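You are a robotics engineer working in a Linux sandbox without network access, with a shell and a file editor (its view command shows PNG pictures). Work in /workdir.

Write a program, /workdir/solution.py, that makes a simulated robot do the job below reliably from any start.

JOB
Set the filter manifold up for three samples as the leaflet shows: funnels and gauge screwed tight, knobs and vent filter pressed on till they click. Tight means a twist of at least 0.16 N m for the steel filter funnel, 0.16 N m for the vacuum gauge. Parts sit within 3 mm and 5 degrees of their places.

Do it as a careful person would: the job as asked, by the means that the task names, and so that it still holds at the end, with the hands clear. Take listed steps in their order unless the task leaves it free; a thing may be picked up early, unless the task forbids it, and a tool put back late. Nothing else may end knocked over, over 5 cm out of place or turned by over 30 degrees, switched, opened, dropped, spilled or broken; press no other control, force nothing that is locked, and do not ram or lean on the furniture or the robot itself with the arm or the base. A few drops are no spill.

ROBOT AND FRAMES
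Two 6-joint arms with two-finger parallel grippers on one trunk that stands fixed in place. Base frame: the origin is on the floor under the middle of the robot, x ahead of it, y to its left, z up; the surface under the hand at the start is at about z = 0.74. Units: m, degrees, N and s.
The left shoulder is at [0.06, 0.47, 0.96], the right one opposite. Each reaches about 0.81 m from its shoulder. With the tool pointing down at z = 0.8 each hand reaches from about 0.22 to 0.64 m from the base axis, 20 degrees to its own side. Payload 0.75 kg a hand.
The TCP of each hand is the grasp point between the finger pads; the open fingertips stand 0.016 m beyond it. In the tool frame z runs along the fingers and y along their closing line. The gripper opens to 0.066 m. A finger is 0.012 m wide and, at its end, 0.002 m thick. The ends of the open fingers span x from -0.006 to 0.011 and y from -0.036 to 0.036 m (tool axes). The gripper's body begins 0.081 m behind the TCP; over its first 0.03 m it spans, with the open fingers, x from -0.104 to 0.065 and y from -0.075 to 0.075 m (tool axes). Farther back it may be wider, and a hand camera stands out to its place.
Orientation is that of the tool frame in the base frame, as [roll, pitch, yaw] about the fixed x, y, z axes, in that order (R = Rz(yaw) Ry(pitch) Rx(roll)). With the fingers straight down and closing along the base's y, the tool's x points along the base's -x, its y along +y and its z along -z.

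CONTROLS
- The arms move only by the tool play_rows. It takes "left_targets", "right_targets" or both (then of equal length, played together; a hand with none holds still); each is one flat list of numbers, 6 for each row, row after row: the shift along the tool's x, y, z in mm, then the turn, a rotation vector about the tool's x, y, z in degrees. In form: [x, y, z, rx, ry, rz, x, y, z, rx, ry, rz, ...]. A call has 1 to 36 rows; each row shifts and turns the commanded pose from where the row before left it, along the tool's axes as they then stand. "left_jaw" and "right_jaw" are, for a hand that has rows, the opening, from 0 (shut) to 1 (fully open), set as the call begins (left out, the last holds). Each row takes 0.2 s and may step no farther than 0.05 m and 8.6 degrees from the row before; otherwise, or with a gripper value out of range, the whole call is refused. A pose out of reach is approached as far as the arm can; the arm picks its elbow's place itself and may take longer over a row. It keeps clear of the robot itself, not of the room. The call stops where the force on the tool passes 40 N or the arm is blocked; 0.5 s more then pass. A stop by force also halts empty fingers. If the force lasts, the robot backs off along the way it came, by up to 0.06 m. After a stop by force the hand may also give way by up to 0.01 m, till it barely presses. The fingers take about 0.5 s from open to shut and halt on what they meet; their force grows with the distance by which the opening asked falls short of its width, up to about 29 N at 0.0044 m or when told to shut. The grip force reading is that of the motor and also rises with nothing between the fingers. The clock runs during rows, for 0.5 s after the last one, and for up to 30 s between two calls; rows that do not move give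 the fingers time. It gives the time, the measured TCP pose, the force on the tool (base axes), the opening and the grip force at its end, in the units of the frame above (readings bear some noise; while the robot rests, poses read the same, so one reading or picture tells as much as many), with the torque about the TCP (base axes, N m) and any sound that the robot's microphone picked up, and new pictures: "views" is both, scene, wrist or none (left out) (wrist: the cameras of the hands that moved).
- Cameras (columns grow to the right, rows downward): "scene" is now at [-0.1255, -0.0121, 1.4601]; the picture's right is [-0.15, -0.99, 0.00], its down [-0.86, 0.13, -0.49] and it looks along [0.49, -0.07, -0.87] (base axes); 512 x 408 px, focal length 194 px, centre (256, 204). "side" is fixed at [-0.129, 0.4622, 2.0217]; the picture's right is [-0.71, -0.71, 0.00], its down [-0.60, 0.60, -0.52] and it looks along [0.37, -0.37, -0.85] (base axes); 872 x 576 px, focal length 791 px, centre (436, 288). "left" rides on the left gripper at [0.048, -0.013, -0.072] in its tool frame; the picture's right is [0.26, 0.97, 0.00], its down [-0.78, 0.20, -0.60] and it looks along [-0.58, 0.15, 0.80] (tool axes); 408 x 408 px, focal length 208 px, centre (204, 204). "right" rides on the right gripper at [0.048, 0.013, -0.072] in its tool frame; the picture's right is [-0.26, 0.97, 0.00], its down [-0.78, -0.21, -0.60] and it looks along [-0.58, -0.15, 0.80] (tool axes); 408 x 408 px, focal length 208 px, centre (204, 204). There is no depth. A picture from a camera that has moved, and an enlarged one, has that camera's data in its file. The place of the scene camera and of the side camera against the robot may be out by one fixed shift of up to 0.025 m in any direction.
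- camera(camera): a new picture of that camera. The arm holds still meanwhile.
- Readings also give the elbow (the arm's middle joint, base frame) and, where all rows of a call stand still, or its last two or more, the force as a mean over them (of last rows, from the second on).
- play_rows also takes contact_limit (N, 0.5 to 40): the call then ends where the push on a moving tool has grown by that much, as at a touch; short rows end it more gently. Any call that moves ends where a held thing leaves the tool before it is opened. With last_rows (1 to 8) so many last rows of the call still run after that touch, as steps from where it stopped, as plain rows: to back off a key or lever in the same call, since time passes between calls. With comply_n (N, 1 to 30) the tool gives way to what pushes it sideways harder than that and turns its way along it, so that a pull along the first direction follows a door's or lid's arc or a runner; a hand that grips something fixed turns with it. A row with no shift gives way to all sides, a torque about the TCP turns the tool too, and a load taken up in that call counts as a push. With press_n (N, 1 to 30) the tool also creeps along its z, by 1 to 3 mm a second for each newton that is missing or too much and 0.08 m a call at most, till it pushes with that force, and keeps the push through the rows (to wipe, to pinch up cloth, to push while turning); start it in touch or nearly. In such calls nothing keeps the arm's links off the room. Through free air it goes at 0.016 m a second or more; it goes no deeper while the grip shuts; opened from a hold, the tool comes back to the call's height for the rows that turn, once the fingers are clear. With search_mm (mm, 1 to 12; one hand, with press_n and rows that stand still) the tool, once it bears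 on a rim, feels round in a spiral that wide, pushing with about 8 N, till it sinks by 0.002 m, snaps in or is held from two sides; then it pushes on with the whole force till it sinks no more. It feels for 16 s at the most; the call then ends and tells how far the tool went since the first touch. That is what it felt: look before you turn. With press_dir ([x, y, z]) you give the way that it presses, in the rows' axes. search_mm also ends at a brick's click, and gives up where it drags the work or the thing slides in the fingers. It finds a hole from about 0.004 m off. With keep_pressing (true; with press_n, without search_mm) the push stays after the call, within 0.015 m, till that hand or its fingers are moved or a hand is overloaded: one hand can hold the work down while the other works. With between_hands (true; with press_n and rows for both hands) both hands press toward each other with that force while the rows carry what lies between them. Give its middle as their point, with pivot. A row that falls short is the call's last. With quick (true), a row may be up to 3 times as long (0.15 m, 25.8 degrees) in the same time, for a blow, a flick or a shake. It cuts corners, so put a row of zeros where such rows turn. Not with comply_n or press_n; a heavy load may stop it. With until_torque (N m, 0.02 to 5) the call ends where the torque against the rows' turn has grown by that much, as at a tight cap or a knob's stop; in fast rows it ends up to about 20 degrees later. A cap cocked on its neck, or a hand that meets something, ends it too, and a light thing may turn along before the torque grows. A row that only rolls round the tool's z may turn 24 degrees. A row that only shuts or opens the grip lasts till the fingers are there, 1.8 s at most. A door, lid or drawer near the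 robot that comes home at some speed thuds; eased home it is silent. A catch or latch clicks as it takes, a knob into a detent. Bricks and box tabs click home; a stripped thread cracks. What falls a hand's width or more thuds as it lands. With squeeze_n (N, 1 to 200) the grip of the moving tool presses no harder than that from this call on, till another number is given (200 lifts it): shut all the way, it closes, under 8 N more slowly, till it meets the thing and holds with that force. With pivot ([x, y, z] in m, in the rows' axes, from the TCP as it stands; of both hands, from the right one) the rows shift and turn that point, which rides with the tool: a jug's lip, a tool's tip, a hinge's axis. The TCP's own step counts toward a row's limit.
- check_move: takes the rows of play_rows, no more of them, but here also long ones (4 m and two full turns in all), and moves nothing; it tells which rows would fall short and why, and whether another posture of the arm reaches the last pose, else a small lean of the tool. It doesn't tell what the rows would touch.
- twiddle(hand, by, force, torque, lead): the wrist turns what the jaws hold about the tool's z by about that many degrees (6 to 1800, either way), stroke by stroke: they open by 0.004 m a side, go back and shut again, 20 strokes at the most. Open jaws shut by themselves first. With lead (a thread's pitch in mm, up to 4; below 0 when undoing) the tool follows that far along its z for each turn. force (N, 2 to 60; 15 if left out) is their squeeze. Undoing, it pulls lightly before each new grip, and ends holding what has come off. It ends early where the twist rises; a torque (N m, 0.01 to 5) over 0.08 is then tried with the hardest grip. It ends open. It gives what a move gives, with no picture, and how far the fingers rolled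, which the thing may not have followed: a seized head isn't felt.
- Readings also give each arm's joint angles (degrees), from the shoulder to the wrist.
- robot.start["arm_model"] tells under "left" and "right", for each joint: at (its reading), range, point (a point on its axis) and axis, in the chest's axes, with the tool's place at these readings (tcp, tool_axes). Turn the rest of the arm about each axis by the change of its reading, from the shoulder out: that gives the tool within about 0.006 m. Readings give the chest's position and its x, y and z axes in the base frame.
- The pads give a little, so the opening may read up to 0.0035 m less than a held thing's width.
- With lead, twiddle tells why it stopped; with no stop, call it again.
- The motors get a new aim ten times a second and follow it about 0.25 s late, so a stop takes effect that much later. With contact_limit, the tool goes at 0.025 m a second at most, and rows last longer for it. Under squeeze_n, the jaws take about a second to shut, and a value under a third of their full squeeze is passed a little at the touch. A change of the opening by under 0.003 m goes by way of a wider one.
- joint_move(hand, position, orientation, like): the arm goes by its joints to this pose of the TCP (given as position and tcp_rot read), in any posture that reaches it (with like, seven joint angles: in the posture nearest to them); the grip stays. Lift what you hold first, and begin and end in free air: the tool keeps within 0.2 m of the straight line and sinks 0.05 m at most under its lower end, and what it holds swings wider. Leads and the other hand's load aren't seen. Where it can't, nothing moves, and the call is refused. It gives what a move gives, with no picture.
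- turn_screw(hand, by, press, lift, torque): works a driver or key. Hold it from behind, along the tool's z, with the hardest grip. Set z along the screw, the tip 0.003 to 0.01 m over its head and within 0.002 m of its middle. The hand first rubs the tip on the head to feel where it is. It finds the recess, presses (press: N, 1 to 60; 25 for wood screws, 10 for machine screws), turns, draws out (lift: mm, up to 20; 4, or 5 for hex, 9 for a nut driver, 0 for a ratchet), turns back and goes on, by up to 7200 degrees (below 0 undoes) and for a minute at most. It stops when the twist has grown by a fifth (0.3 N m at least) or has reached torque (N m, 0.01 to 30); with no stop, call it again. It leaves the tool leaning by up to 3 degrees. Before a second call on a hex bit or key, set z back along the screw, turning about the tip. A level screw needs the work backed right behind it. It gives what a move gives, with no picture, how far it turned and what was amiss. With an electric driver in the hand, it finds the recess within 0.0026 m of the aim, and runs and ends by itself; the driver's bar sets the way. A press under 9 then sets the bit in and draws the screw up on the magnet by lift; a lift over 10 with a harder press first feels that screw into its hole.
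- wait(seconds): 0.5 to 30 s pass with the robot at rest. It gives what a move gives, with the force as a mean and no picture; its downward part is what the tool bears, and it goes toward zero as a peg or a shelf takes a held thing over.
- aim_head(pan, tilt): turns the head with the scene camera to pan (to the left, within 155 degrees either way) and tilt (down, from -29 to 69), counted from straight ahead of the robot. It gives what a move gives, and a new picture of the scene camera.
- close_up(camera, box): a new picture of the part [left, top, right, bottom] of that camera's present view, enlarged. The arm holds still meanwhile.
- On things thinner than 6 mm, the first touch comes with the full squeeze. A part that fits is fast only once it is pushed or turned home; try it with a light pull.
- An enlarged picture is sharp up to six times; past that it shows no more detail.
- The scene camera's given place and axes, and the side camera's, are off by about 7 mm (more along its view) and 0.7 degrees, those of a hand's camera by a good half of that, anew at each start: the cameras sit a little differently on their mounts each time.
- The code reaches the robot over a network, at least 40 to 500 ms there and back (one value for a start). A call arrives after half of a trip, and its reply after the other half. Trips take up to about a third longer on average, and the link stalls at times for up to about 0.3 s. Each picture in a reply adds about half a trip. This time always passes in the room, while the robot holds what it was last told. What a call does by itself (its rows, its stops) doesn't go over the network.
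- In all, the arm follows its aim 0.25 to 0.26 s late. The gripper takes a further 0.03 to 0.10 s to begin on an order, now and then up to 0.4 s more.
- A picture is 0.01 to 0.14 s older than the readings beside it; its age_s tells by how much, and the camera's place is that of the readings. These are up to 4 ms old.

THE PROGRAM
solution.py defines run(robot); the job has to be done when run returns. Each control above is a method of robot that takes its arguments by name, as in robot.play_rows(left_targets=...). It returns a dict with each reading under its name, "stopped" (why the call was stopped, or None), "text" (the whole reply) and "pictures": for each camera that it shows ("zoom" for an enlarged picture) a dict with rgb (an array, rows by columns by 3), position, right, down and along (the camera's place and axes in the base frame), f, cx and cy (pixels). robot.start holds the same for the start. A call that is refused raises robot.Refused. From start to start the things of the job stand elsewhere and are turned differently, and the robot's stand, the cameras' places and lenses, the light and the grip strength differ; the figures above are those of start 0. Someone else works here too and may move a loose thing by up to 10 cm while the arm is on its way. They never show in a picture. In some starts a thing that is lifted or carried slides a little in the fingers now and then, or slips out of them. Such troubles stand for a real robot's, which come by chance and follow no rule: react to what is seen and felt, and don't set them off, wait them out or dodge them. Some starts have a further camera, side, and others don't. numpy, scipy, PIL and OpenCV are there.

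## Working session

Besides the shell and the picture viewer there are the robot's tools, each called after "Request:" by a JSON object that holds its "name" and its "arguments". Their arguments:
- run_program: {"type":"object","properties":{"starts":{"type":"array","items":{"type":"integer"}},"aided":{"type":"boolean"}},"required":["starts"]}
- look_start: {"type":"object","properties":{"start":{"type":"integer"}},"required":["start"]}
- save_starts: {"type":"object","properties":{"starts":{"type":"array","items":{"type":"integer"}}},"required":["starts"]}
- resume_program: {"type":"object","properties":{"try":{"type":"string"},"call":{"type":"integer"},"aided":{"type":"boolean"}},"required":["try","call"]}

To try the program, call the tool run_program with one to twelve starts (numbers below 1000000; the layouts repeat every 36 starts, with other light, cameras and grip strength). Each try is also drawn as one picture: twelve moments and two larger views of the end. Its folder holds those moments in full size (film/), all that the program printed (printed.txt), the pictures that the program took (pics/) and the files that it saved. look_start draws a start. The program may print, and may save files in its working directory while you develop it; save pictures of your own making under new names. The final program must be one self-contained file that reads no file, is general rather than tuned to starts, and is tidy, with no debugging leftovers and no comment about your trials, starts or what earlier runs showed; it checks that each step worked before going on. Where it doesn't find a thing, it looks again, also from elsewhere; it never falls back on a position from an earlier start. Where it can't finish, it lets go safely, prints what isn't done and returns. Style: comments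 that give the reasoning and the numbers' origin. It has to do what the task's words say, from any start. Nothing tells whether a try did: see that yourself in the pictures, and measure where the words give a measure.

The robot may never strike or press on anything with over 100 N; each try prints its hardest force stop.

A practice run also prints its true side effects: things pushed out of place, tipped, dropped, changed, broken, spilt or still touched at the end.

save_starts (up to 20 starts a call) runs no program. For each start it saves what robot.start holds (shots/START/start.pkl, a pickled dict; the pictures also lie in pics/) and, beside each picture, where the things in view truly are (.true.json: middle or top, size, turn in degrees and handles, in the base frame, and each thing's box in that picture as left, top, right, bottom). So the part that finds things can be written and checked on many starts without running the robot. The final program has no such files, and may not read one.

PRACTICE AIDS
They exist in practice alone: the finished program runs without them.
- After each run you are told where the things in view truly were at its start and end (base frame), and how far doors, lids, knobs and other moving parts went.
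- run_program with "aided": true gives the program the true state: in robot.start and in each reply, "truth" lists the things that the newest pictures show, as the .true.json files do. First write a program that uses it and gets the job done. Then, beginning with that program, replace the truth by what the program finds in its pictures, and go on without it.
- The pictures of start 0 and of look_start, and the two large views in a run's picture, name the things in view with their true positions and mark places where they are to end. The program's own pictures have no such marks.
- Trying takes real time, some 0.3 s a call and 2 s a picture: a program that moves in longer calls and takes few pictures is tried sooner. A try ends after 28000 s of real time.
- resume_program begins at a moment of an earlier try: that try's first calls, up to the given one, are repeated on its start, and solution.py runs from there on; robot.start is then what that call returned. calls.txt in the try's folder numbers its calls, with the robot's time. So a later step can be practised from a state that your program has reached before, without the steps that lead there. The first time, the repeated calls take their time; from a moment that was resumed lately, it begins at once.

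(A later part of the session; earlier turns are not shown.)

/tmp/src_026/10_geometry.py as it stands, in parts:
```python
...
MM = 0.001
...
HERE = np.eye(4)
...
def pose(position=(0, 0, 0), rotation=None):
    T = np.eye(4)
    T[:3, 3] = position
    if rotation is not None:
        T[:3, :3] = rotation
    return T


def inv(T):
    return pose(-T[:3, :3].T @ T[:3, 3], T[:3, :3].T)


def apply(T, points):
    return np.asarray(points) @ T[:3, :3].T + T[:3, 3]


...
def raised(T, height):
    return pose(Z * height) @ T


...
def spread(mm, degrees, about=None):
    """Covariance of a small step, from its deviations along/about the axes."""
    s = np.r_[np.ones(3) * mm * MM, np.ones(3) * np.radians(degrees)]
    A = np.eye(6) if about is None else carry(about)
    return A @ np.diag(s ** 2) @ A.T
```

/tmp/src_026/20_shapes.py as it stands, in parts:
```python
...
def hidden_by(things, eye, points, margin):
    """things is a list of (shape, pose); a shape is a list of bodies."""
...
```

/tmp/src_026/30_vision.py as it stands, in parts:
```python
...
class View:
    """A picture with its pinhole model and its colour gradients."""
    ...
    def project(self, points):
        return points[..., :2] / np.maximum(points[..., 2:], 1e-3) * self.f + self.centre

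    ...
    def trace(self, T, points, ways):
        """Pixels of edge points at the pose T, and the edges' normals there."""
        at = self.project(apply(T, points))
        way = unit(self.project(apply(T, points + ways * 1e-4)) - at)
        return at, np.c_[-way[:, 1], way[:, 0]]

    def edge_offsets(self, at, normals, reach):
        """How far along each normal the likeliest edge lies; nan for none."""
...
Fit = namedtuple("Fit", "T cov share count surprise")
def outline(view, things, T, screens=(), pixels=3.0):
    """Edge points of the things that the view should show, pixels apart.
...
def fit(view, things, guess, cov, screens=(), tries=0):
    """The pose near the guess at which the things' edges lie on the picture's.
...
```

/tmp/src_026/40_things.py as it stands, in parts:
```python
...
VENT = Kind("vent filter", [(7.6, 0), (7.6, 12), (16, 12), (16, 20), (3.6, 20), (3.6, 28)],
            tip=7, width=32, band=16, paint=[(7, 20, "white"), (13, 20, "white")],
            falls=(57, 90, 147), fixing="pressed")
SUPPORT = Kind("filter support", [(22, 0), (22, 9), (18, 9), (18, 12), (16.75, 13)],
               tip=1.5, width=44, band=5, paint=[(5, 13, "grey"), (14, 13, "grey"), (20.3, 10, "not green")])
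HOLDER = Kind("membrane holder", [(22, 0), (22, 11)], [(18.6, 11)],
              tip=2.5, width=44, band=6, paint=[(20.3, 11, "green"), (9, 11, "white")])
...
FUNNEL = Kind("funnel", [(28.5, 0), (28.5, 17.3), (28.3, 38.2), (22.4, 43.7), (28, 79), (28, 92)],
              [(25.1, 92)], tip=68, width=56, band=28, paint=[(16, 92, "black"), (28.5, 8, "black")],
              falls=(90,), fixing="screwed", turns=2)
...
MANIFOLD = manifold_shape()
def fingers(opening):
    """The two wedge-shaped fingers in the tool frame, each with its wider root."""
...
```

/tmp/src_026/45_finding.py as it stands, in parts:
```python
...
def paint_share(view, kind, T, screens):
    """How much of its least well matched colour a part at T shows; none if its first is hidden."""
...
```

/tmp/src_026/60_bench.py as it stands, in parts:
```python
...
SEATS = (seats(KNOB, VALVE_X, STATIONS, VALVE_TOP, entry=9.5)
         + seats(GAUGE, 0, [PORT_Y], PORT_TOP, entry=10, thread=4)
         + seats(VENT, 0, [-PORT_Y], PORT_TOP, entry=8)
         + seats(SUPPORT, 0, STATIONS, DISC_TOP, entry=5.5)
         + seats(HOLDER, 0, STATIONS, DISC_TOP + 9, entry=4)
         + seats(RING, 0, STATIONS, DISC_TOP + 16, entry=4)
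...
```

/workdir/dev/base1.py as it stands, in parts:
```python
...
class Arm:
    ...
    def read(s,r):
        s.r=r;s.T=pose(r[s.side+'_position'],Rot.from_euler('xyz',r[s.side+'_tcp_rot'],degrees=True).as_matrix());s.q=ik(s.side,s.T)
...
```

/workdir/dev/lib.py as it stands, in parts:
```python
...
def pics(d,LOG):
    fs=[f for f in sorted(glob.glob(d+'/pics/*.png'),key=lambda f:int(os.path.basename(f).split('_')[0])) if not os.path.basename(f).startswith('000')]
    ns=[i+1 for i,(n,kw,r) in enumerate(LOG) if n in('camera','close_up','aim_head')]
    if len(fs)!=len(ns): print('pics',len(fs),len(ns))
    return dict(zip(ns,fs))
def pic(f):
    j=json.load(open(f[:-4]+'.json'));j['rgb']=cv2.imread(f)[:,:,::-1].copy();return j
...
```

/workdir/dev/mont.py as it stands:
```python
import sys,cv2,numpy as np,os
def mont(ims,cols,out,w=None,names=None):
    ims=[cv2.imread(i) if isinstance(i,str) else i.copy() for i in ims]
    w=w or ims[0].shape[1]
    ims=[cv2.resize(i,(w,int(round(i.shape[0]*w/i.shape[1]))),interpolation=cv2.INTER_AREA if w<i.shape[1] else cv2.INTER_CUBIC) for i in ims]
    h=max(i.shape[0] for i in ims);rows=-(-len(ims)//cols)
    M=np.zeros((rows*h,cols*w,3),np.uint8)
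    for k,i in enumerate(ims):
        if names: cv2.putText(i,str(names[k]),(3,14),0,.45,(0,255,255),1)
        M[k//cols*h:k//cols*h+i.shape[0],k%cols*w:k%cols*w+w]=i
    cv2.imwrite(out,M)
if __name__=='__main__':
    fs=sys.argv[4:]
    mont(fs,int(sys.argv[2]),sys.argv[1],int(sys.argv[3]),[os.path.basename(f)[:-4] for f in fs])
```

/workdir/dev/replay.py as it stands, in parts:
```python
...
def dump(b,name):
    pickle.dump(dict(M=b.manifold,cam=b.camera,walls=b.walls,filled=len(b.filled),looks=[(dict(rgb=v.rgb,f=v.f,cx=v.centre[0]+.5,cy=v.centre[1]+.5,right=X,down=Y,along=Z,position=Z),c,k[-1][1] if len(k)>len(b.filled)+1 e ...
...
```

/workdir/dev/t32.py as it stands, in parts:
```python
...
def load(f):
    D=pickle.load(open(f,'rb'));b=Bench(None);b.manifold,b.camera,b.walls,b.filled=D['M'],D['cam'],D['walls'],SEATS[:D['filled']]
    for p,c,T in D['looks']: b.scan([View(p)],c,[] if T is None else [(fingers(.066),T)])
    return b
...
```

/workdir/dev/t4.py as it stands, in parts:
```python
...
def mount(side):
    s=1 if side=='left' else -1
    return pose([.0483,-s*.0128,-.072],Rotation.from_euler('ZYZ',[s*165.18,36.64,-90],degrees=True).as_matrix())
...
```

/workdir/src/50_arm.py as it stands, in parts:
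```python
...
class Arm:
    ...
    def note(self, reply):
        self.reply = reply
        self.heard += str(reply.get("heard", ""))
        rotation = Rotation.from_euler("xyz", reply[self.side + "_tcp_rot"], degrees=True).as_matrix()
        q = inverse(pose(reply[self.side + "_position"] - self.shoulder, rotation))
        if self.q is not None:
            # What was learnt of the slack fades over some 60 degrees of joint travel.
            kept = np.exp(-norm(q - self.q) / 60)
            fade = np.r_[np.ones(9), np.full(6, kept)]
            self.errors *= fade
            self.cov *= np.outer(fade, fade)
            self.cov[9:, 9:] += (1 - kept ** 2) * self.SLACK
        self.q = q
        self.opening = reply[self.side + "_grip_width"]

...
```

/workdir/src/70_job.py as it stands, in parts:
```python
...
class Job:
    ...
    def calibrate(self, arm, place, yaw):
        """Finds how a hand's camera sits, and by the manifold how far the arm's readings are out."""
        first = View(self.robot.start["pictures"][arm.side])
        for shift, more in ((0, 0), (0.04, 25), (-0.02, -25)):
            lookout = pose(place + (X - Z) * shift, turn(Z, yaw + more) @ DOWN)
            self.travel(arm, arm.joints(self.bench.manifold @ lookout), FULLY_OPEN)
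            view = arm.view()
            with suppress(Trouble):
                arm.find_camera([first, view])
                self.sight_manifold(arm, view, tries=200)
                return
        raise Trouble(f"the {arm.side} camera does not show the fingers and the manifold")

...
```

```bash
cd /workdir && cat dev/harness.py; cat dev/t44.py; cat dev/t43.py; ls runs/028_*/ | head -40; ls runs/028_start144/pics | tail -5
```

```text
import pickle,traceback,time as _time,sys
np.set_printoptions(precision=1,suppress=True,linewidth=200)
U=np.array([1e3,1e3,1e3,57.3,57.3,57.3]);I=np.eye(4)
LOG=[];DATA=[];KINDS=(KNOB, GAUGE, VENT, SUPPORT, HOLDER, RING, FUNNEL, LID)
class Spy:
    def __init__(s,robot): s._r=robot;s.start=robot.start;s.Refused=robot.Refused;s.n=0;s.t=0;s.truth=None
    def __getattr__(s,name):
        if name.startswith('_'): raise AttributeError(name)
        def call(**kw):
            r=getattr(s._r,name)(**kw);s.n+=1;s.t=r.get('t',s.t);s.truth=r.get('truth')
            LOG.append((name,kw,{k:v for k,v in r.items() if k!='pictures'}))
            odd=[l for l in r['text'].split('\n') if not l.startswith(('t:','left_','right_','chest','head','right joints','left joints','stops so far','force stops so far'))]
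            if name not in('camera','close_up','aim_head') and (odd or r['stopped']): print('   #%d t=%.0f %s:'%(s.n,s.t,name),r['stopped'] and 'STOP','|'.join(odd)[:400])
            return r
        return call
_run=run
def run(robot):
    global SPY
    SPY=Spy(robot);t0=_time.time()
    try: experiment(SPY)
    except BaseException: print('CRASH');traceback.print_exc(file=sys.stdout)
    print('real',round(_time.time()-t0),'cpu',round(_time.process_time()),'robot',SPY.t,'calls',SPY.n)
    pickle.dump((LOG,DATA),open('log.pkl','wb'))
    print('\n'*3000)
def short(k): return 'vent' if k is VENT else k.name.split()[-1]
_fit=fit
def fit(view,things,guess,cov,screens=(),tries=0):
    f=_fit(view,things,guess,cov,screens,tries)
    who=sys._getframe(1).f_code.co_name
    if who in('standing','fallen','follow_manifold','find_manifold','<listcomp>'): return f
    if who=='sight': who=sys._getframe(2).f_code.co_name
    if who=='look' and sys._getframe(2).f_code.co_name=='sight_seat': who='inspect' if tries<10 else 'perched'
    name=next((short(k) for k in KINDS if k.shape is things[0][0]),'')
    d=to_step(inv(guess)@f.T)*U
    print('   #%d fit %s %s sh %.2f n %d sur %.1f'%(SPY.n,who,name,f.share,f.count,f.surprise),d.round(1))
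    DATA.append(('fit',SPY.n,who,name,guess,cov,tuple(f)))
    if not hasattr(view,'im'): view.im=cv2.resize(view.rgb[:,:,::-1],None,fx=2,fy=2,interpolation=cv2.INTER_CUBIC);view.k=0;view.n=SPY.n
    p,w=outline(view,things,f.T,screens)
    if len(p):
        at,n=view.trace(f.T,p,w)
        for a,k in zip(at,view.edge_offsets(at,n,2)): cv2.circle(view.im,tuple(np.rint(((a+.5)*2-.5)*16).astype(int)),16,(0,255,0) if abs(k)<.8 else (255,0,255),-1,cv2.LINE_8,4)
    view.k+=1;cv2.putText(view.im,'%s %s %.2f'%(who,name,f.share),(150,30*view.k),0,.9,(0,255,255),2)
    cv2.imwrite('f%04d.jpg'%view.n,view.im)
    return f
def say(job,arm,tag,seat=None):
    r=arm.reply;s=arm.side
    print('#%d t=%.0f %s'%(SPY.n,SPY.t,tag),'off %s lean %.1f'%(job.offset(arm,seat)*1e3,lean(arm.tool@arm.held)) if seat else arm.tool[:3,3]*1e3,'w %.1f g %.0f'%(arm.opening*1e3,r[s+'_grasp_force']),'F',r[s+'_wrist_force'],'tw %.2f'%arm.twist)
def true_near(p,n=1):
    for t in sorted(SPY.truth or [],key=lambda t:norm(t['centre']-p))[:n]: print('   TRUE',t['name'],t['centre'],'tilt',t['tilt'],'yaw',t['yaw'],t['foot_top_z'])
def after(cls,name,fn):
    old=getattr(cls,name)
    if isinstance(cls.__dict__[name],staticmethod): old=(lambda f:lambda self,*a,**k:f(*a,**k))(old)
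    def new(*a,**k):
        r=old(*a,**k);fn(r,*a,**k);return r
    setattr(cls,name,new)
def save(job,name):
    b=job.bench;S=SEATS
    pickle.dump(dict(arms=[{k:v for k,v in a.__dict__.items() if k not in('robot','reply','load','grip','last_view')}|dict(load=a.load and KINDS.index(a.load.kind)) for a in job.arms],
      bench={k:v for k,v in b.__dict__.items() if k not in('robot','loose','filled','overview','unchecked','looks','found')},ov={k:getattr(b.overview,k) for k in('f','centre','size','told')},
      loose=[(KINDS.index(p.kind),p.pose) for p in b.loose],filled=[next(i for i,s in enumerate(S) if s.kind is f.kind and np.allclose(s.pose[:2],f.pose[:2])) for f in b.filled]),open(name+'.pkl','wb'))
def restore(robot,blob):
    import base64,zlib
    d=pickle.loads(zlib.decompress(base64.b64decode(blob)));job=Job(robot);S=SEATS
    for a,s in zip(job.arms,d['arms']):
        a.__dict__.update(s);a.load=None if s['load'] is None else Part(KINDS[s['load']],I)
    b=job.bench;b.__dict__.update(d['bench']);b.overview=View.__new__(View);b.overview.__dict__.update(d['ov'])
    b.loose=[Part(KINDS[k],T) for k,T in d['loose']];b.filled=[S[i] for i in d['filled']]
    return job
after(Job,'plan',lambda r,job,kind,puts:print('#%d t=%.0f PLAN %s cost %.1f %s%d yaw %d->%d'%(SPY.n,SPY.t,short(kind),r[0],r[1].arm.side[0].upper(),r[1].tilt,r[1].yaw,r[2].yaw),r[4].pose[:2,3]*1e3,'' if r[3] is None else 'via %s'%(r[3][:2,3]*1e3),'\n   FALLEN %.0f -> %.0f'%(lean(r[4].pose),lean(r[3])) if r[4].fallen else ''))
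after(Job,'lower',lambda r,job,arm,seat,yaw:say(job,arm,'LOWERED '+short(seat.kind),seat))
after(Job,'press_home',lambda r,job,arm,seat:say(job,arm,'PRESSED '+arm.heard,seat))
after(Job,'best_view',lambda r,*a:print('   PLAN view yaw %d cost %.1f'%(r.yaw,r.cost)))
after(Bench,'take_stock',lambda r,*a:r and print('#%d missing'%SPY.n,[short(k) for k in r.elements()]))
after(Job,'screw_home',lambda r,job,arm,seat,grip,begun:say(job,arm,'SCREWED',seat))

def before(cls,name,fn):
    old=getattr(cls,name)
    def new(*a,**k):
        fn(*a,**k);return old(*a,**k)
    setattr(cls,name,new)
def _clear(job):
    e=sys.exc_info()[1]
    if e: print('#%d t=%.0f CLEAR'%(SPY.n,SPY.t),[(a.side[0],(a.tool[:3,3]*1e3).round().tolist(),round(a.opening*1e3,1)) for a in job.arms if a.load])
before(Job,'clear_hands',_clear)
def _tilted(*a):
    SPY.camera(camera='scene')
    for t in SPY.truth or []:
        if t['tilt']>4: print('   TILTED',t['name'],t['centre'],t['tilt'])
before(Job,'survey',_tilted)
before(Job,'install',lambda job,seat:save(job,'s%04d'%SPY.n))
_asm=Job.assemble
def _assemble(job):
    try: _asm(job)
    except Trouble: raise
    except Exception: print('CRASH');traceback.print_exc(file=sys.stdout);raise
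Job.assemble=_assemble
_paint=paint_share
def paint_share(view,kind,T,screens):
    r=_paint(view,kind,T,screens)
    if sys._getframe(1).f_code.co_name=='sight_seat': print('   fit paint',short(kind),r);DATA.append(('paint',SPY.n,short(kind),r))
    return r
from t32 import *
def state(d,n):
    D=pickle.load(open('%s/s%04d.pkl'%(d,n),'rb'));LOG,_=pickle.load(open(d+'/log.pkl','rb'))
    class R: pass
    R.start=dict(LOG[n-1][2]) if 'left_position' in LOG[n-1][2] else dict(next(l[2] for l in LOG[n-1::-1] if 'left_position' in l[2]))
    try: R.start['arm_model']=pickle.load(open('/workdir/shots/0/start.pkl','rb'))['arm_model']
    except Exception: pass
    job=Job(R)
    for a,s in zip(job.arms,D['arms']): a.__dict__.update(s);a.load=None
    b=job.bench;b.__dict__.update(D['bench']);b.loose=[Part(KINDS[k],T) for k,T in D['loose']];b.filled=[SEATS[i] for i in D['filled']]
    return job,LOG
if __name__=='__main__':
    d='/workdir/runs/023_start47'
    for n in (537,563,589,615):
        job,LOG=state(d,n);b=job.bench
        print(n,[(short(p.kind),(apply(p.pose,p.kind.middle)*1e3).round(),round(lean(p.pose)),p.pose[:3,2].round(2)) for p in b.loose])
    P=pics(d,LOG);ims=[]
    for n in range(514,520):
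        v=View(pic(P[n]));im=draw(v,[([(p.kind.shape,HERE)],inv(b.camera)@p.pose,[]) for p in b.loose],sc=1)
        for w in v.project(apply(inv(b.camera),np.c_[b.walls,np.full(len(b.walls),TABLE)])): cv2.circle(im,tuple(w.astype(int)),2,(0,0,255),-1)
        ims.append(im)
    mont(ims[4:],2,'/tmp/a.png',700)
# final twists of each screwing, and degrees turned
from lib import *
import re
for d in sorted(glob.glob('../runs/%s_*'%sys.argv[1])):
    LOG,_=pickle.load(open(d+'/log.pkl','rb'));out=[];txt=open(d+'/printed.txt').read()
    for n in map(int,re.findall(r'#(\d+) t=\d+ SCREWED',txt)):
        side=LOG[n-1][1]['hand'];tw=[]
        m=max(k for k in map(int,re.findall(r'#(\d+) t=\d+ LOWERED',txt)) if k<n);turned=0;shut=True
        for i in range(m,n-1):
            nm,kw,r=LOG[i]
            if side+'_jaw' in kw: shut=kw[side+'_jaw']==0
            if shut and side+'_position' in r and side+'_position' in LOG[i-1][2]: turned+=to_step(inv(tcp(LOG[i-1][2],side))@tcp(r,side))[3:]@tcp(r,side)[2,:3]*-57.3
        for nm,kw,r in LOG[n-5:n-1]: tw.append('%d'%round(-100*np.dot(r[side+'_ft_torque'],tcp(r,side)[:3,2])))
        out.append('%d:'%turned+','.join(tw))
    print(d[8:],' | '.join(out))
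runs/028_start147/:
calls.txt
f0011.jpg
f0014.jpg
f0016.jpg
f0018.jpg
f0023.jpg
f0025.jpg
f0032.jpg
f0043.jpg
f0045.jpg
f0047.jpg
f0058.jpg
f0060.jpg
f0062.jpg
f0069.jpg
f0071.jpg
f0082.jpg
f0084.jpg
f0094.jpg
f0096.jpg
f0101.jpg
f0103.jpg
f0114.jpg
f0116.jpg
f0118.jpg
f0120.jpg
f0124.jpg
f0126.jpg
f0141.jpg
f0151.jpg
f0153.jpg
f0155.jpg
f0281.jpg
f0292.jpg
f0294.jpg
f0296.jpg
f0305.jpg
f0307.jpg
f0309.jpgls: cannot access 'runs/028_start144/pics': No such file or directory
```

```bash
cd /workdir && ls runs | tail -20; (cd dev && python t43.py 028); for d in runs/028_*; do echo $d; grep -A2 "inspect lid" $d/printed.txt | grep -v "^--" | cut -c1-100 | head -40; done | head -90; grep -h "paint lid" runs/026_*/printed.txt | awk '{printf "%.2f ", $4}'
```

```text
025_start117
026_start117
026_start118
026_start119
026_start120
026_start121
026_start122
026_start123
026_start124
026_start125
026_start144
026_start145
026_start146
027_start147
027_start148
027_start149
027_start150
028_start147
028_start148
028_start149
028_start147 1079:23,30,33,47 | 1090:-8,-10,66,73 | 732:15,32,38,43 | 744:0,-7,60,56 | 733:28,16,32,46 | 720:20,29,37,49
028_start148 1094:30,39,35,57 | 1112:-9,45,31,42 | 739:34,35,42,33 | 753:3,9,31,10 | 735:26,15,34,36 | 726:24,30,38,46
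028_start149 1079:22,30,31,52 | 1089:3,5,76,64 | 742:26,16,58,49 | 754:0,-20,34,53 | 721:20,29,33,57 | 722:25,33,35,51
runs/028_start147
   #898 fit inspect lid sh 0.43 n 74 sur 2.4 [-1.9 -1.   0.4  0.7 -3.7 -0. ]
   #898 fit perched lid sh 0.47 n 81 sur 2.0 [-1.8 -0.9 -3.7 -2.6 -6.5  0.1]
   fit PEEK lid False
   #913 fit inspect lid sh 0.81 n 150 sur 0.4 [ 0.5 -0.1 -0.3  0.  -0.1  0. ]
   #913 fit perched lid sh 0.80 n 147 sur 1.4 [ 0.5 -0.  -4.3  0.  -0.1 -0. ]
   fit paint lid 0.73567706
   #923 fit inspect lid sh 0.86 n 153 sur 0.3 [ 0.4 -0.1  0.1  0.1  0.2  0. ]
   #923 fit perched lid sh 0.86 n 153 sur 1.3 [ 0.4 -0.1 -3.9  0.1  0.3  0. ]
   fit paint lid 0.7791748
   #941 fit inspect lid sh 0.82 n 150 sur 0.4 [-0.3 -0.2 -0.4 -0.2 -0.3  0. ]
   #941 fit perched lid sh 0.82 n 150 sur 1.5 [-0.3 -0.2 -4.3 -0.2 -0.3  0. ]
   fit paint lid 0.75
   #943 fit inspect lid sh 0.53 n 92 sur 1.3 [-0.  -0.1 -1.8  0.   1.2  0. ]
   #943 fit perched lid sh 0.54 n 93 sur 2.0 [-0.  -0.1 -5.9  0.2  1.1  0.3]
   fit paint lid 0.4390869
   #960 fit inspect lid sh 0.81 n 148 sur 0.3 [ 0.1  0.5 -0.2  0.1 -0.   0. ]
   #960 fit perched lid sh 0.81 n 148 sur 1.4 [ 0.1  0.5 -4.2  0.1 -0.  -0. ]
   fit paint lid 0.8111165
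   #962 fit inspect lid sh 0.57 n 99 sur 1.7 [ 0.1 -0.2 -2.4  0.1  0.5 -0. ]
   #962 fit perched lid sh 0.58 n 100 sur 2.2 [ 0.2 -0.2 -6.5  0.3  0.4 -0. ]
   fit paint lid 0.34773764
   #978 fit inspect lid sh 0.82 n 159 sur 0.3 [ 0.2  0.4 -0.2  0.2  0.   0. ]
   #978 fit perched lid sh 0.82 n 160 sur 1.4 [ 0.2  0.4 -4.2  0.2  0.  -0. ]
   fit paint lid 0.784375
runs/028_start148
   #915 fit inspect lid sh 0.57 n 99 sur 1.5 [ 0.1 -0.3 -2.2 -0.   0.9  0. ]
   #915 fit perched lid sh 0.58 n 101 sur 2.1 [ 0.1 -0.3 -6.2  0.1  0.9 -0. ]
   fit paint lid 0.09163412
   #930 fit inspect lid sh 0.74 n 139 sur 0.4 [ 0.4  0.3 -0.  -0.  -0.1  0. ]
   #930 fit perched lid sh 0.76 n 142 sur 1.3 [ 0.4  0.3 -4.  -0.  -0.1 -0.4]
   fit paint lid 0.9583333
   #940 fit inspect lid sh 0.84 n 151 sur 0.4 [ 0.6  0.1 -0.   0.2 -0.  -0. ]
   #940 fit perched lid sh 0.84 n 150 sur 1.3 [ 0.6  0.1 -4.   0.1  0.  -0. ]
   fit paint lid 1.0
   #955 fit inspect lid sh 0.85 n 158 sur 0.2 [ 0.1 -0.3 -0.1 -0.3 -0.  -0. ]
   #955 fit perched lid sh 0.85 n 158 sur 1.3 [ 0.1 -0.3 -4.  -0.3  0.  -0. ]
   fit paint lid 0.92252606
   #957 fit inspect lid sh 0.59 n 101 sur 1.5 [ 0.2 -0.1 -2.3  0.2  0.6  0. ]
   #957 fit perched lid sh 0.60 n 104 sur 2.1 [ 0.2 -0.  -6.3  0.3  0.6 -0.1]
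   fit paint lid 0.5546875
   #972 fit inspect lid sh 0.77 n 143 sur 0.3 [-0.   0.5 -0.   0.  -0.2  0. ]
   #972 fit perched lid sh 0.77 n 143 sur 1.3 [-0.1  0.5 -4.   0.  -0.2  0. ]
   fit paint lid 0.9166667
   #974 fit inspect lid sh 0.57 n 101 sur 1.5 [ 0.1  0.1 -2.1  0.1  0.9  0. ]
   #974 fit perched lid sh 0.57 n 101 sur 2.0 [ 0.1  0.1 -6.1  0.1  1.   0.2]
   fit paint lid 0.513916
   #989 fit inspect lid sh 0.78 n 144 sur 0.4 [-0.5 -0.1 -0.3  0.1  0.  -0. ]
   #989 fit perched lid sh 0.78 n 144 sur 1.4 [-0.6 -0.  -4.2  0.2  0.1 -0. ]
   fit paint lid 1.0
runs/028_start149
   #922 fit inspect lid sh 0.50 n 79 sur 2.7 [-0.9 -0.1 -1.2 -1.1 -4.8 -0.1]
   #922 fit perched lid sh 0.51 n 80 sur 2.2 [-0.9 -0.2 -5.2 -2.8 -6.  -1.5]
   fit paint lid 0.078125
   #938 fit inspect lid sh 0.72 n 126 sur 0.5 [-0.4 -0.5 -0.1  0.2 -0.1 -0. ]
   #938 fit perched lid sh 0.71 n 125 sur 1.4 [-0.4 -0.5 -4.   0.2 -0.1 -0.1]
   fit paint lid 0.8448079
   #948 fit inspect lid sh 0.84 n 141 sur 0.6 [-0.2 -0.7 -0.3 -0.1  0.3  0. ]
   #948 fit perched lid sh 0.84 n 140 sur 1.4 [-0.2 -0.7 -4.2 -0.1  0.3 -0.1]
   fit paint lid 0.8515625
   #967 fit inspect lid sh 0.86 n 146 sur 0.2 [ 0.2  0.  -0.2  0.1 -0.2 -0. ]
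   #967 fit perched lid sh 0.85 n 145 sur 1.4 [ 0.1  0.  -4.2  0.1 -0.2 -0. ]
   fit paint lid 0.78499347
   #969 fit inspect lid sh 0.54 n 91 sur 1.6 [ 0.1 -0.2 -2.1 -0.2  1.2  0. ]
   #969 fit perched lid sh 0.53 n 89 sur 2.1 [ 0.1 -0.2 -6.1 -0.3  1.4  0.1]
   fit paint lid 0.23551433
   #985 fit inspect lid sh 0.71 n 124 sur 0.4 [0.1 0.4 0.2 0.1 0.3 0. ]
   #985 fit perched lid sh 0.72 n 126 sur 1.3 [ 0.1  0.4 -3.8  0.1  0.4  0. ]
   fit paint lid 0.9166667
   #987 fit inspect lid sh 0.53 n 88 sur 1.6 [ 0.1 -0.1 -2.4  0.1  0.2 -0. ]
   #987 fit perched lid sh 0.53 n 87 sur 2.2 [ 0.1 -0.1 -6.5  0.   0.1 -0. ]
   fit paint lid 0.5338542
   #1004 fit inspect lid sh 0.68 n 139 sur 0.8 [ 0.3 -0.  -1.   0.1 -0.7 -0. ]
   #1004 fit perched lid sh 0.68 n 139 sur 1.7 [ 0.3 -0.  -5.   0.1 -0.7 -0. ]
   fit paint lid 0.63188475
0.73 0.92 1.00 0.90 0.94 1.00 0.84 0.91 1.00 0.74 0.88 0.98 1.00 1.00 1.00 0.67 0.88 0.51 0.84 0.84 0.34 0.91 0.94 0.99 0.63 0.92 1.00 0.85 0.96 0.99 0.78 0.83 1.00 0.67 0.75 1.00 
```

```bash
cd /workdir && cat dev/lib.py dev/t32.py | head -90; cat build.sh; cat s.sh
```

```text
import os
os.environ['OMP_NUM_THREADS']=os.environ['OPENBLAS_NUM_THREADS']='1'
import glob,pickle,sys,os,time,json
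for _f in sorted(glob.glob(os.environ.get('SRC','/workdir/src')+'/[0-8]*.py')): exec(compile(open(_f).read(),_f,'exec'))
sys.path.insert(0,'/workdir/dev')
from mont import mont
np.set_printoptions(precision=4,suppress=True,linewidth=200)
def draw(view,items,sc=2,im=None):
    """items: (things,T,screens)"""
    if im is None: im=cv2.resize(view.rgb[:,:,::-1],None,fx=sc,fy=sc,interpolation=cv2.INTER_CUBIC)
    for things,T,screens in items:
        p,w=outline(view,things,T,screens)
        if not len(p): continue
        at,n=view.trace(T,p,w);m=view.edge_offsets(at,n,2)
        for a,k in zip(at,m):
            cv2.circle(im,tuple(np.rint(((a+.5)*sc-.5)*16).astype(int)),10,(0,255,0) if abs(k)<.8 else (255,0,255),-1,cv2.LINE_8,4)
    return im
I=np.eye(4)

def tcp(r,side): return pose(r[side+'_position'],Rotation.from_euler('xyz',r[side+'_tcp_rot'],degrees=True).as_matrix())
U=np.array([1e3,1e3,1e3,57.3,57.3,57.3])
def pics(d,LOG):
    fs=[f for f in sorted(glob.glob(d+'/pics/*.png'),key=lambda f:int(os.path.basename(f).split('_')[0])) if not os.path.basename(f).startswith('000')]
    ns=[i+1 for i,(n,kw,r) in enumerate(LOG) if n in('camera','close_up','aim_head')]
    if len(fs)!=len(ns): print('pics',len(fs),len(ns))
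    return dict(zip(ns,fs))
def pic(f):
    j=json.load(open(f[:-4]+'.json'));j['rgb']=cv2.imread(f)[:,:,::-1].copy();return j
KINDS=(KNOB, GAUGE, VENT, SUPPORT, HOLDER, RING, FUNNEL, LID)
from replay import *
def load(f):
    D=pickle.load(open(f,'rb'));b=Bench(None);b.manifold,b.camera,b.walls,b.filled=D['M'],D['cam'],D['walls'],SEATS[:D['filled']]
    for p,c,T in D['looks']: b.scan([View(p)],c,[] if T is None else [(fingers(.066),T)])
    return b
def idx(b,s): return next(i for i,l in enumerate(b.looks) if l[0] is s.view)
def show(b,s): return '%s %.2f (%d,%d) v%d'%(short(s.kind),s.score,*apply(s.pose,s.kind.middle)[:2]*1e3,idx(b,s))+(' t%d h%d'%(lean(s.pose),np.degrees(np.arctan2(s.pose[1,2],s.pose[0,2]))) if lean(s.pose)>1 else '')
def crop(s,size=300):
    T=inv(s.camera)@s.pose;im=draw(s.view,[([(s.kind.shape,HERE)],T,[])]);return cv2.getRectSubPix(im,(size,size),tuple(2*s.view.project(apply(T,s.kind.middle))))
if __name__=='__main__':
    ims=[]
    for f in sorted(glob.glob('looks/*.pkl')):
        b=load(f);all_=b.found;best=b.best()
        b.found=[s for s in all_ if idx(b,s)<6];scene=b.best()
        new=[s for s in best if not any(s.kind is t.kind and norm(s.pose[:3,3]-t.pose[:3,3])<.012 for t in scene)]
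        lost=[s for s in scene if not any(s.kind is t.kind and norm(s.pose[:3,3]-t.pose[:3,3])<.012 for t in best)]
        print(f[6:-4],'NEW',[show(b,s) for s in new],'LOST',[show(b,s) for s in lost]);ims+=[crop(s,200) for s in new]
    mont(ims[:18],6,'/tmp/a.png',200)
#!/bin/bash
# ./build.sh dev/eX.py  -> experiment ; ./build.sh -> final
cd /workdir
if [ -n "$1" ]; then cat src/*.py dev/harness.py "$@" > solution.py; else cat src/*.py > solution.py; fi
python -c "import ast;ast.parse(open('solution.py').read())" && (python -m pyflakes solution.py 2>/dev/null; true)
#!/bin/bash
# summary of a batch
for d in /workdir/runs/$1_*; do echo "=== $(basename $d)"; grep -v '^$' $d/printed.txt | tr -s ' ' | sed 's/\[ /[/g' | grep -Ev "fit |PLAN|LOWERED|PRESSED|SCREWED|TIGHT\? True|heard: snap$|${3:-zzzz}" | cut -c1-${2:-230} | head -${4:-25}; done
```

```bash
cd /workdir/dev && cat > t55.py <<'EOF'
# bare share (edges the part would hide) for seats
from lib import *
import re
def short(k): return 'vent' if k is VENT else k.name.split()[-1]
res={}
for d in sorted(sum([glob.glob('../runs/%s_*'%a) for a in sys.argv[1:]],[])):
    LOG,DATA=pickle.load(open(d+'/log.pkl','rb'));P=pics(d,LOG)
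    txt=open(d+'/printed.txt').read()
    peeks=set(map(int,re.findall(r'#(\d+) fit perched[^\n]*\n(?:[^\n]*paint[^\n]*\n)?\s*fit PEEK',txt)))
    states=sorted(int(f[-8:-4]) for f in glob.glob(d+'/s[0-9]*.pkl'))
    D0=pickle.load(open(d+'/s%04d.pkl'%states[0],'rb'));mount={a['side']:a['mount'] for a in D0['arms']}
    for i,e in enumerate(DATA):
        if e[0]=='fit' and e[2]=='inspect':
            n=e[1];side=LOG[n-1][1]['camera'];M=DATA[i-1][6][0];assert DATA[i-1][2]=='sight_manifold'
            op=next(l[2][side+'_grip_width'] for l in LOG[n-1::-1] if side+'_grip_width' in l[2])
            f=Fit(*e[6]);rel=inv(M)@e[4]
            k=int(np.argmin([norm(s.pose[:3,3]-rel[:3,3])+(short(s.kind)!=e[3]) for s in SEATS]));kind=SEATS[k].kind
            asm=[(MANIFOLD,HERE)]+[(s.kind.shape,s.pose) for s in SEATS[:k]]
            view=View(pic(P[n]));scr=[(fingers(op),inv(mount[side]))]
            p,w=outline(view,asm,M,scr)
            cov=hidden_by([(kind.shape,f.T)],np.zeros(3),apply(M,p),-0.5*MM)
            hit=abs(view.edge_offsets(*view.trace(M,p[cov],w[cov]),2))<.8
            res.setdefault((e[3],n in peeks),[]).append((f.share,hit.mean(),cov.sum()))
for key,v in sorted(res.items()):
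    v=np.array(v);print(key,len(v),'share %.2f-%.2f'%(v[:,0].min(),v[:,0].max()),'bare %.2f-%.2f'%(v[:,1].min(),v[:,1].max()),'diff %.2f..%.2f'%((v[:,0]-v[:,1]).min(),(v[:,0]-v[:,1]).max()),'n',v[:,2].min(),v[:,2].max())
EOF
time python t55.py 026 028
```

```text
('funnel', False) 59 share 0.58-0.80 bare 0.08-0.21 diff 0.44..0.63 n 237.0 554.0
('funnel', True) 9 share 0.20-0.27 bare 0.52-0.68 diff -0.47..-0.29 n 176.0 280.0
('gauge', False) 27 share 0.77-0.96 bare 0.01-0.17 diff 0.72..0.86 n 82.0 214.0
('gauge', True) 3 share 0.15-0.19 bare 0.72-0.82 diff -0.65..-0.53 n 151.0 171.0
('holder', False) 51 share 0.64-0.82 bare 0.11-0.32 diff 0.42..0.65 n 176.0 225.0
('knob', False) 51 share 0.81-0.99 bare 0.00-0.17 diff 0.72..0.96 n 55.0 90.0
('lid', False) 51 share 0.68-0.88 bare 0.00-0.13 diff 0.63..0.87 n 66.0 112.0
('lid', True) 9 share 0.43-0.59 bare 0.66-0.95 diff -0.38..-0.21 n 35.0 115.0
('ring', False) 51 share 0.84-0.94 bare 0.00-0.13 diff 0.72..0.94 n 96.0 132.0
('support', False) 51 share 0.50-0.77 bare 0.00-0.25 diff 0.34..0.68 n 58.0 76.0
('support', True) 9 share 0.31-0.36 bare 0.51-0.81 diff -0.49..-0.18 n 35.0 47.0
('vent', False) 25 share 0.61-0.90 bare 0.00-0.09 diff 0.57..0.88 n 92.0 132.0
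('vent', True) 3 share 0.10-0.18 bare 0.65-0.70 diff -0.60..-0.47 n 74.0 88.0
real	0m16.828s
user	0m15.958s
sys	0m0.530s
```

```bash
cd /workdir/dev && cat > t56.py <<'EOF'
# bare share with nominal pose, incl. next layer's empty seat
from lib import *
import re
def short(k): return 'vent' if k is VENT else k.name.split()[-1]
res={}
def test(view,M,asm,seat,scr):
    kind=seat.kind
    def look(h,cov,tries): return fit(view,[(kind.shape,HERE)],M@raised(seat.pose,h),cov,scr,tries)
    f, perched = look(0, spread(1.5, 2), tries=6), look(4 * MM, spread(3, 5), tries=60)
    if perched.share > f.share + 0.1: f = perched
    p,w=outline(view,asm,M,scr)
    cov=hidden_by([(kind.shape,seat.pose)],inv(M)[:3,3],p,-0.5*MM)
    if not cov.any(): return f.share,0,0
    hit=abs(view.edge_offsets(*view.trace(M,p[cov],w[cov]),2))<.8
    return f.share,hit.mean(),cov.sum()
for d in sorted(sum([glob.glob('../runs/%s_*'%a) for a in sys.argv[1:]],[])):
    LOG,DATA=pickle.load(open(d+'/log.pkl','rb'));P=pics(d,LOG)
    txt=open(d+'/printed.txt').read()
    peeks=set(map(int,re.findall(r'#(\d+) fit perched[^\n]*\n(?:[^\n]*paint[^\n]*\n)?\s*fit PEEK',txt)))
    states=sorted(int(f[-8:-4]) for f in glob.glob(d+'/s[0-9]*.pkl'))
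    D0=pickle.load(open(d+'/s%04d.pkl'%states[0],'rb'));mount={a['side']:a['mount'] for a in D0['arms']}
    for i,e in enumerate(DATA):
        if e[0]=='fit' and e[2]=='inspect':
            n=e[1];side=LOG[n-1][1]['camera'];M=DATA[i-1][6][0];assert DATA[i-1][2]=='sight_manifold'
            op=next(l[2][side+'_grip_width'] for l in LOG[n-1::-1] if side+'_grip_width' in l[2])
            rel=inv(M)@e[4]
            k=int(np.argmin([norm(s.pose[:3,3]-rel[:3,3])+(short(s.kind)!=e[3]) for s in SEATS]));kind=SEATS[k].kind
            asm=[(MANIFOLD,HERE)]+[(s.kind.shape,s.pose) for s in SEATS[:k]]
            view=View(pic(P[n]));scr=[(fingers(op),inv(mount[side]))]
            res.setdefault((e[3],n in peeks),[]).append(test(view,M,asm,SEATS[k],scr))
            nxt=k+3 if kind in(SUPPORT,HOLDER,FUNNEL) else k+1 if k<2 else None
            if nxt and n not in peeks: res.setdefault((short(SEATS[nxt].kind),True),[]).append(test(view,M,asm+[(kind.shape,SEATS[k].pose)],SEATS[nxt],scr))
for key,v in sorted(res.items()):
    v=np.array(v);print(key,len(v),'share %.2f-%.2f'%(v[:,0].min(),v[:,0].max()),'bare %.2f-%.2f'%(v[:,1].min(),v[:,1].max()),'diff %.2f..%.2f'%((v[:,0]-v[:,1]).min(),(v[:,0]-v[:,1]).max()),'n',v[:,2].min(),v[:,2].max())
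EOF
time python t56.py 023 026 028
```

```text
('funnel', False) 100 share 0.35-0.81 bare 0.08-0.74 diff -0.38..0.65 n 236.0 594.0
('funnel', True) 9 share 0.19-0.46 bare 0.52-0.65 diff -0.43..-0.17 n 247.0 315.0
('gauge', False) 39 share 0.75-0.96 bare 0.01-0.17 diff 0.65..0.85 n 83.0 213.0
('gauge', True) 3 share 0.16-0.18 bare 0.71-0.82 diff -0.66..-0.53 n 151.0 169.0
('holder', False) 87 share 0.61-0.83 bare 0.11-0.33 diff 0.29..0.65 n 176.0 244.0
('holder', True) 87 share 0.38-0.80 bare 0.28-0.74 diff -0.21..0.27 n 178.0 224.0
('knob', False) 90 share 0.58-0.99 bare 0.00-0.56 diff 0.08..0.96 n 49.0 73.0
('knob', True) 61 share 0.31-0.69 bare 0.11-0.85 diff -0.39..0.35 n 23.0 64.0
('lid', False) 84 share 0.62-0.88 bare 0.00-0.23 diff 0.58..0.86 n 68.0 104.0
('lid', True) 109 share 0.20-0.60 bare 0.10-1.00 diff -0.54..0.39 n 70.0 128.0
('ring', False) 87 share 0.74-0.94 bare 0.00-0.14 diff 0.72..0.94 n 98.0 118.0
('ring', True) 87 share 0.46-0.76 bare 0.19-0.83 diff -0.34..0.47 n 103.0 149.0
('support', False) 87 share 0.50-0.77 bare 0.00-0.29 diff 0.29..0.71 n 58.0 75.0
('support', True) 9 share 0.31-0.36 bare 0.69-0.84 diff -0.52..-0.37 n 57.0 65.0
('vent', False) 37 share 0.60-0.91 bare 0.00-0.09 diff 0.54..0.88 n 87.0 132.0
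('vent', True) 3 share 0.14-0.23 bare 0.66-0.68 diff -0.52..-0.43 n 91.0 96.0
real	3m35.126s
user	3m33.754s
sys	0m1.063s
```

```bash
cd /workdir/dev && python - <<'EOF'
s=open('t56.py').read()
s=s.replace("return f.share,hit.mean(),cov.sum()","""q,u=outline(view,[(kind.shape,HERE)],f.T,scr);at,nn=view.trace(f.T,q,u)
    own=cdist(at,view.project(apply(M,p))).min(1)>4
    return f.share,hit.mean(),cov.sum(),paint_share(view,kind,f.T,scr),(abs(view.edge_offsets(at,nn,2))<.8)[own].mean()""").replace("return f.share,0,0","return f.share,0,0,0,0")
s=s.replace("for key,v in sorted(res.items()):","pickle.dump(res,open('/tmp/res.pkl','wb'))\nfor key,v in sorted(res.items()):").replace("'n',v[:,2].min(),v[:,2].max())","'paint %.2f-%.2f'%(v[:,3].min(),v[:,3].max()),'own %.2f-%.2f'%(v[:,4].min(),v[:,4].max()))")
open('t56.py','w').write(s)
EOF
time python t56.py 026 028 023; python - <<'EOF'
import pickle,numpy as np
np.set_printoptions(precision=2,suppress=True,linewidth=200)
r=pickle.load(open('/tmp/res.pkl','rb'))
v=np.array(r[('lid',True)]);v=v[(v[:,0]>.42)&(v[:,3]>.2)];print(v[np.argsort(v[:,1]-v[:,0])][:12])
for k in r:
    if not k[1]: v=np.array(r[k]);print(k,np.sort(v[:,3])[:8])
EOF
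```

```text
('funnel', False) 100 share 0.35-0.81 bare 0.08-0.74 diff -0.38..0.65 paint 0.07-0.89 own 0.16-0.89
('funnel', True) 9 share 0.19-0.46 bare 0.52-0.65 diff -0.43..-0.17 paint 0.03-0.21 own 0.00-0.12
('gauge', False) 39 share 0.75-0.96 bare 0.01-0.17 diff 0.65..0.85 paint 0.35-0.98 own 0.77-0.96
('gauge', True) 3 share 0.16-0.18 bare 0.71-0.82 diff -0.66..-0.53 paint 0.00-0.00 own 0.01-0.03
('holder', False) 87 share 0.61-0.83 bare 0.11-0.33 diff 0.29..0.65 paint 0.38-1.00 own 0.62-0.98
('holder', True) 87 share 0.38-0.80 bare 0.28-0.74 diff -0.21..0.27 paint 0.00-0.00 own nan-nan
('knob', False) 90 share 0.58-0.99 bare 0.00-0.56 diff 0.08..0.96 paint 0.00-1.00 own nan-nan
('knob', True) 61 share 0.31-0.69 bare 0.11-0.85 diff -0.39..0.35 paint 0.00-0.00 own nan-nan
('lid', False) 84 share 0.62-0.88 bare 0.00-0.23 diff 0.58..0.86 paint 0.29-1.00 own 0.63-0.88
('lid', True) 109 share 0.20-0.60 bare 0.10-1.00 diff -0.54..0.39 paint 0.00-0.55 own 0.00-0.17
('ring', False) 87 share 0.74-0.94 bare 0.00-0.14 diff 0.72..0.94 paint 1.00-1.00 own 0.86-1.00
('ring', True) 87 share 0.46-0.76 bare 0.19-0.83 diff -0.34..0.47 paint 0.00-0.00 own 0.09-0.48
('support', False) 87 share 0.50-0.77 bare 0.00-0.29 diff 0.29..0.71 paint 0.00-1.00 own 0.42-0.80
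('support', True) 9 share 0.31-0.36 bare 0.69-0.84 diff -0.52..-0.37 paint 0.29-0.71 own 0.00-0.01
('vent', False) 37 share 0.60-0.91 bare 0.00-0.09 diff 0.54..0.88 paint 0.48-1.00 own 0.45-0.98
('vent', True) 3 share 0.14-0.23 bare 0.66-0.68 diff -0.52..-0.43 paint 0.00-0.00 own 0.05-0.18
[[  0.52   0.27  83.     0.23   0.02]
 [  0.56   0.44 103.     0.33   0.04]
 [  0.52   0.55 107.     0.21   0.07]
 [  0.51   0.7   82.     0.38   0.05]
 [  0.56   0.76 103.     0.27   0.  ]
 [  0.52   0.8   76.     0.25   0.03]
 [  0.5    0.79 103.     0.24   0.04]
 [  0.59   0.88  86.     0.55   0.03]
 [  0.43   0.75  99.     0.23   0.  ]
 [  0.54   0.9   80.     0.24   0.03]
 [  0.47   0.86  97.     0.24   0.  ]
 [  0.57   0.97  89.     0.51   0.07]]
('knob', False) [0.   0.   0.   0.95 1.   1.   1.   1.  ]
('gauge', False) [0.35 0.51 0.57 0.63 0.67 0.69 0.71 0.78]
('vent', False) [0.48 0.88 0.99 1.   1.   1.   1.   1.  ]
('support', False) [0.  0.9 1.  1.  1.  1.  1.  1. ]
('holder', False) [0.38 0.39 0.57 0.77 0.8  0.91 0.92 0.94]
('ring', False) [1. 1. 1. 1. 1. 1. 1. 1.]
('funnel', False) [0.07 0.08 0.09 0.1  0.14 0.17 0.2  0.24]
('lid', False) [0.29 0.34 0.51 0.62 0.63 0.63 0.64 0.66]/workdir/dev/t56.py:17: RuntimeWarning: Mean of empty slice.
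  return f.share,hit.mean(),cov.sum(),paint_share(view,kind,f.T,scr),(abs(view.edge_offsets(at,nn,2))<.8)[own].mean()
numpy/_core/_methods.py:144: RuntimeWarning: invalid value encountered in scalar divide
  ret = ret.dtype.type(ret / rcount)

real	3m22.463s
user	3m21.504s
sys	0m0.827s
```

```bash
cd /workdir && python - <<'EOF'
import pickle,numpy as np
np.set_printoptions(precision=2,suppress=True,linewidth=200)
r=pickle.load(open('/tmp/res.pkl','rb'))
for k in ('funnel','support','vent'):
    v=np.array(r[(k,False)]);print(k);print(v[np.argsort(v[:,4])][:9 if k=='funnel' else 4])
EOF
cat dev/sub.py
```

```text
funnel
[[  0.4    0.71 284.     0.17   0.16]
 [  0.44   0.66 287.     0.08   0.17]
 [  0.38   0.68 278.     0.1    0.21]
 [  0.35   0.74 268.     0.14   0.24]
 [  0.35   0.69 288.     0.07   0.25]
 [  0.39   0.74 283.     0.09   0.35]
 [  0.6    0.08 506.     0.66   0.64]
 [  0.67   0.14 355.     0.52   0.65]
 [  0.63   0.17 377.     0.75   0.65]]
support
[[ 0.5   0.13 63.    1.    0.42]
 [ 0.54  0.16 61.    1.    0.45]
 [ 0.53  0.17 63.    1.    0.46]
 [ 0.55  0.13 62.    1.    0.47]]
vent
[[  0.61   0.05 120.     1.     0.45]
 [  0.6    0.02 110.     1.     0.46]
 [  0.64   0.04 115.     1.     0.52]
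 [  0.65   0.02 122.     1.     0.54]]
def sub(f,*pairs):
    f='/workdir/'+f;s=open(f).read()
    for a,b in pairs:
        if isinstance(a,tuple):
            i=s.index(a[0]);j=s.index(a[1],i) if a[1] else len(s);s=s[:i]+b+s[j:];continue
        assert a in s,(f,a)
        s=s.replace(a,b)
    open(f,'w').write(s)
```

```bash
cd /workdir/dev && cat > t57.py <<'EOF'
from lib import *
import re,copy
def short(k): return 'vent' if k is VENT else k.name.split()[-1]
out=[]
for d in sorted(sum([glob.glob('../runs/%s_*'%a) for a in sys.argv[1:]],[])):
    LOG,DATA=pickle.load(open(d+'/log.pkl','rb'));P=pics(d,LOG)
    states=sorted(int(f[-8:-4]) for f in glob.glob(d+'/s[0-9]*.pkl'))
    D0=pickle.load(open(d+'/s%04d.pkl'%states[0],'rb'));mount={a['side']:a['mount'] for a in D0['arms']}
    for i,e in enumerate(DATA):
        if e[0]=='fit' and e[2]=='inspect' and e[3]=='holder':
            n=e[1];side=LOG[n-1][1]['camera']
            view=View(pic(P[n]));scr=[(fingers(.06),inv(mount[side]))];r=[]
            for ring in HOLDER.paint:
                k=copy.copy(HOLDER);k.paint=[ring];r.append(paint_share(view,k,e[6][0],scr))
            out.append((min(r),r,P[n]))
for o in sorted(out)[:8]: print(o)
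mont([cv2.imread(o[2]) for o in sorted(out)[:3]],3,'/tmp/a.png',408)
EOF
python t57.py 023 026 028
```

```text
(np.float32(0.37402344), [np.float32(1.0), np.float32(0.37402344)], '../runs/026_start145/pics/321_right.png')
(np.float32(0.39200845), [np.float32(1.0), np.float32(0.39200845)], '../runs/023_start47/pics/307_right.png')
(np.float32(0.5701904), [np.float32(1.0), np.float32(0.5701904)], '../runs/026_start122/pics/342_right.png')
(np.float32(0.7668864), [np.float32(1.0), np.float32(0.7668864)], '../runs/023_start82/pics/302_right.png')
(np.float32(0.8004964), [np.float32(0.8004964), np.float32(1.0)], '../runs/026_start145/pics/370_right.png')
(np.float32(0.9127197), [np.float32(1.0), np.float32(0.9127197)], '../runs/023_start53/pics/346_right.png')
(np.float32(0.92207843), [np.float32(1.0), np.float32(0.92207843)], '../runs/023_start47/pics/269_right.png')
(np.float32(0.93619794), [np.float32(1.0), np.float32(0.93619794)], '../runs/026_start144/pics/369_right.png')
```

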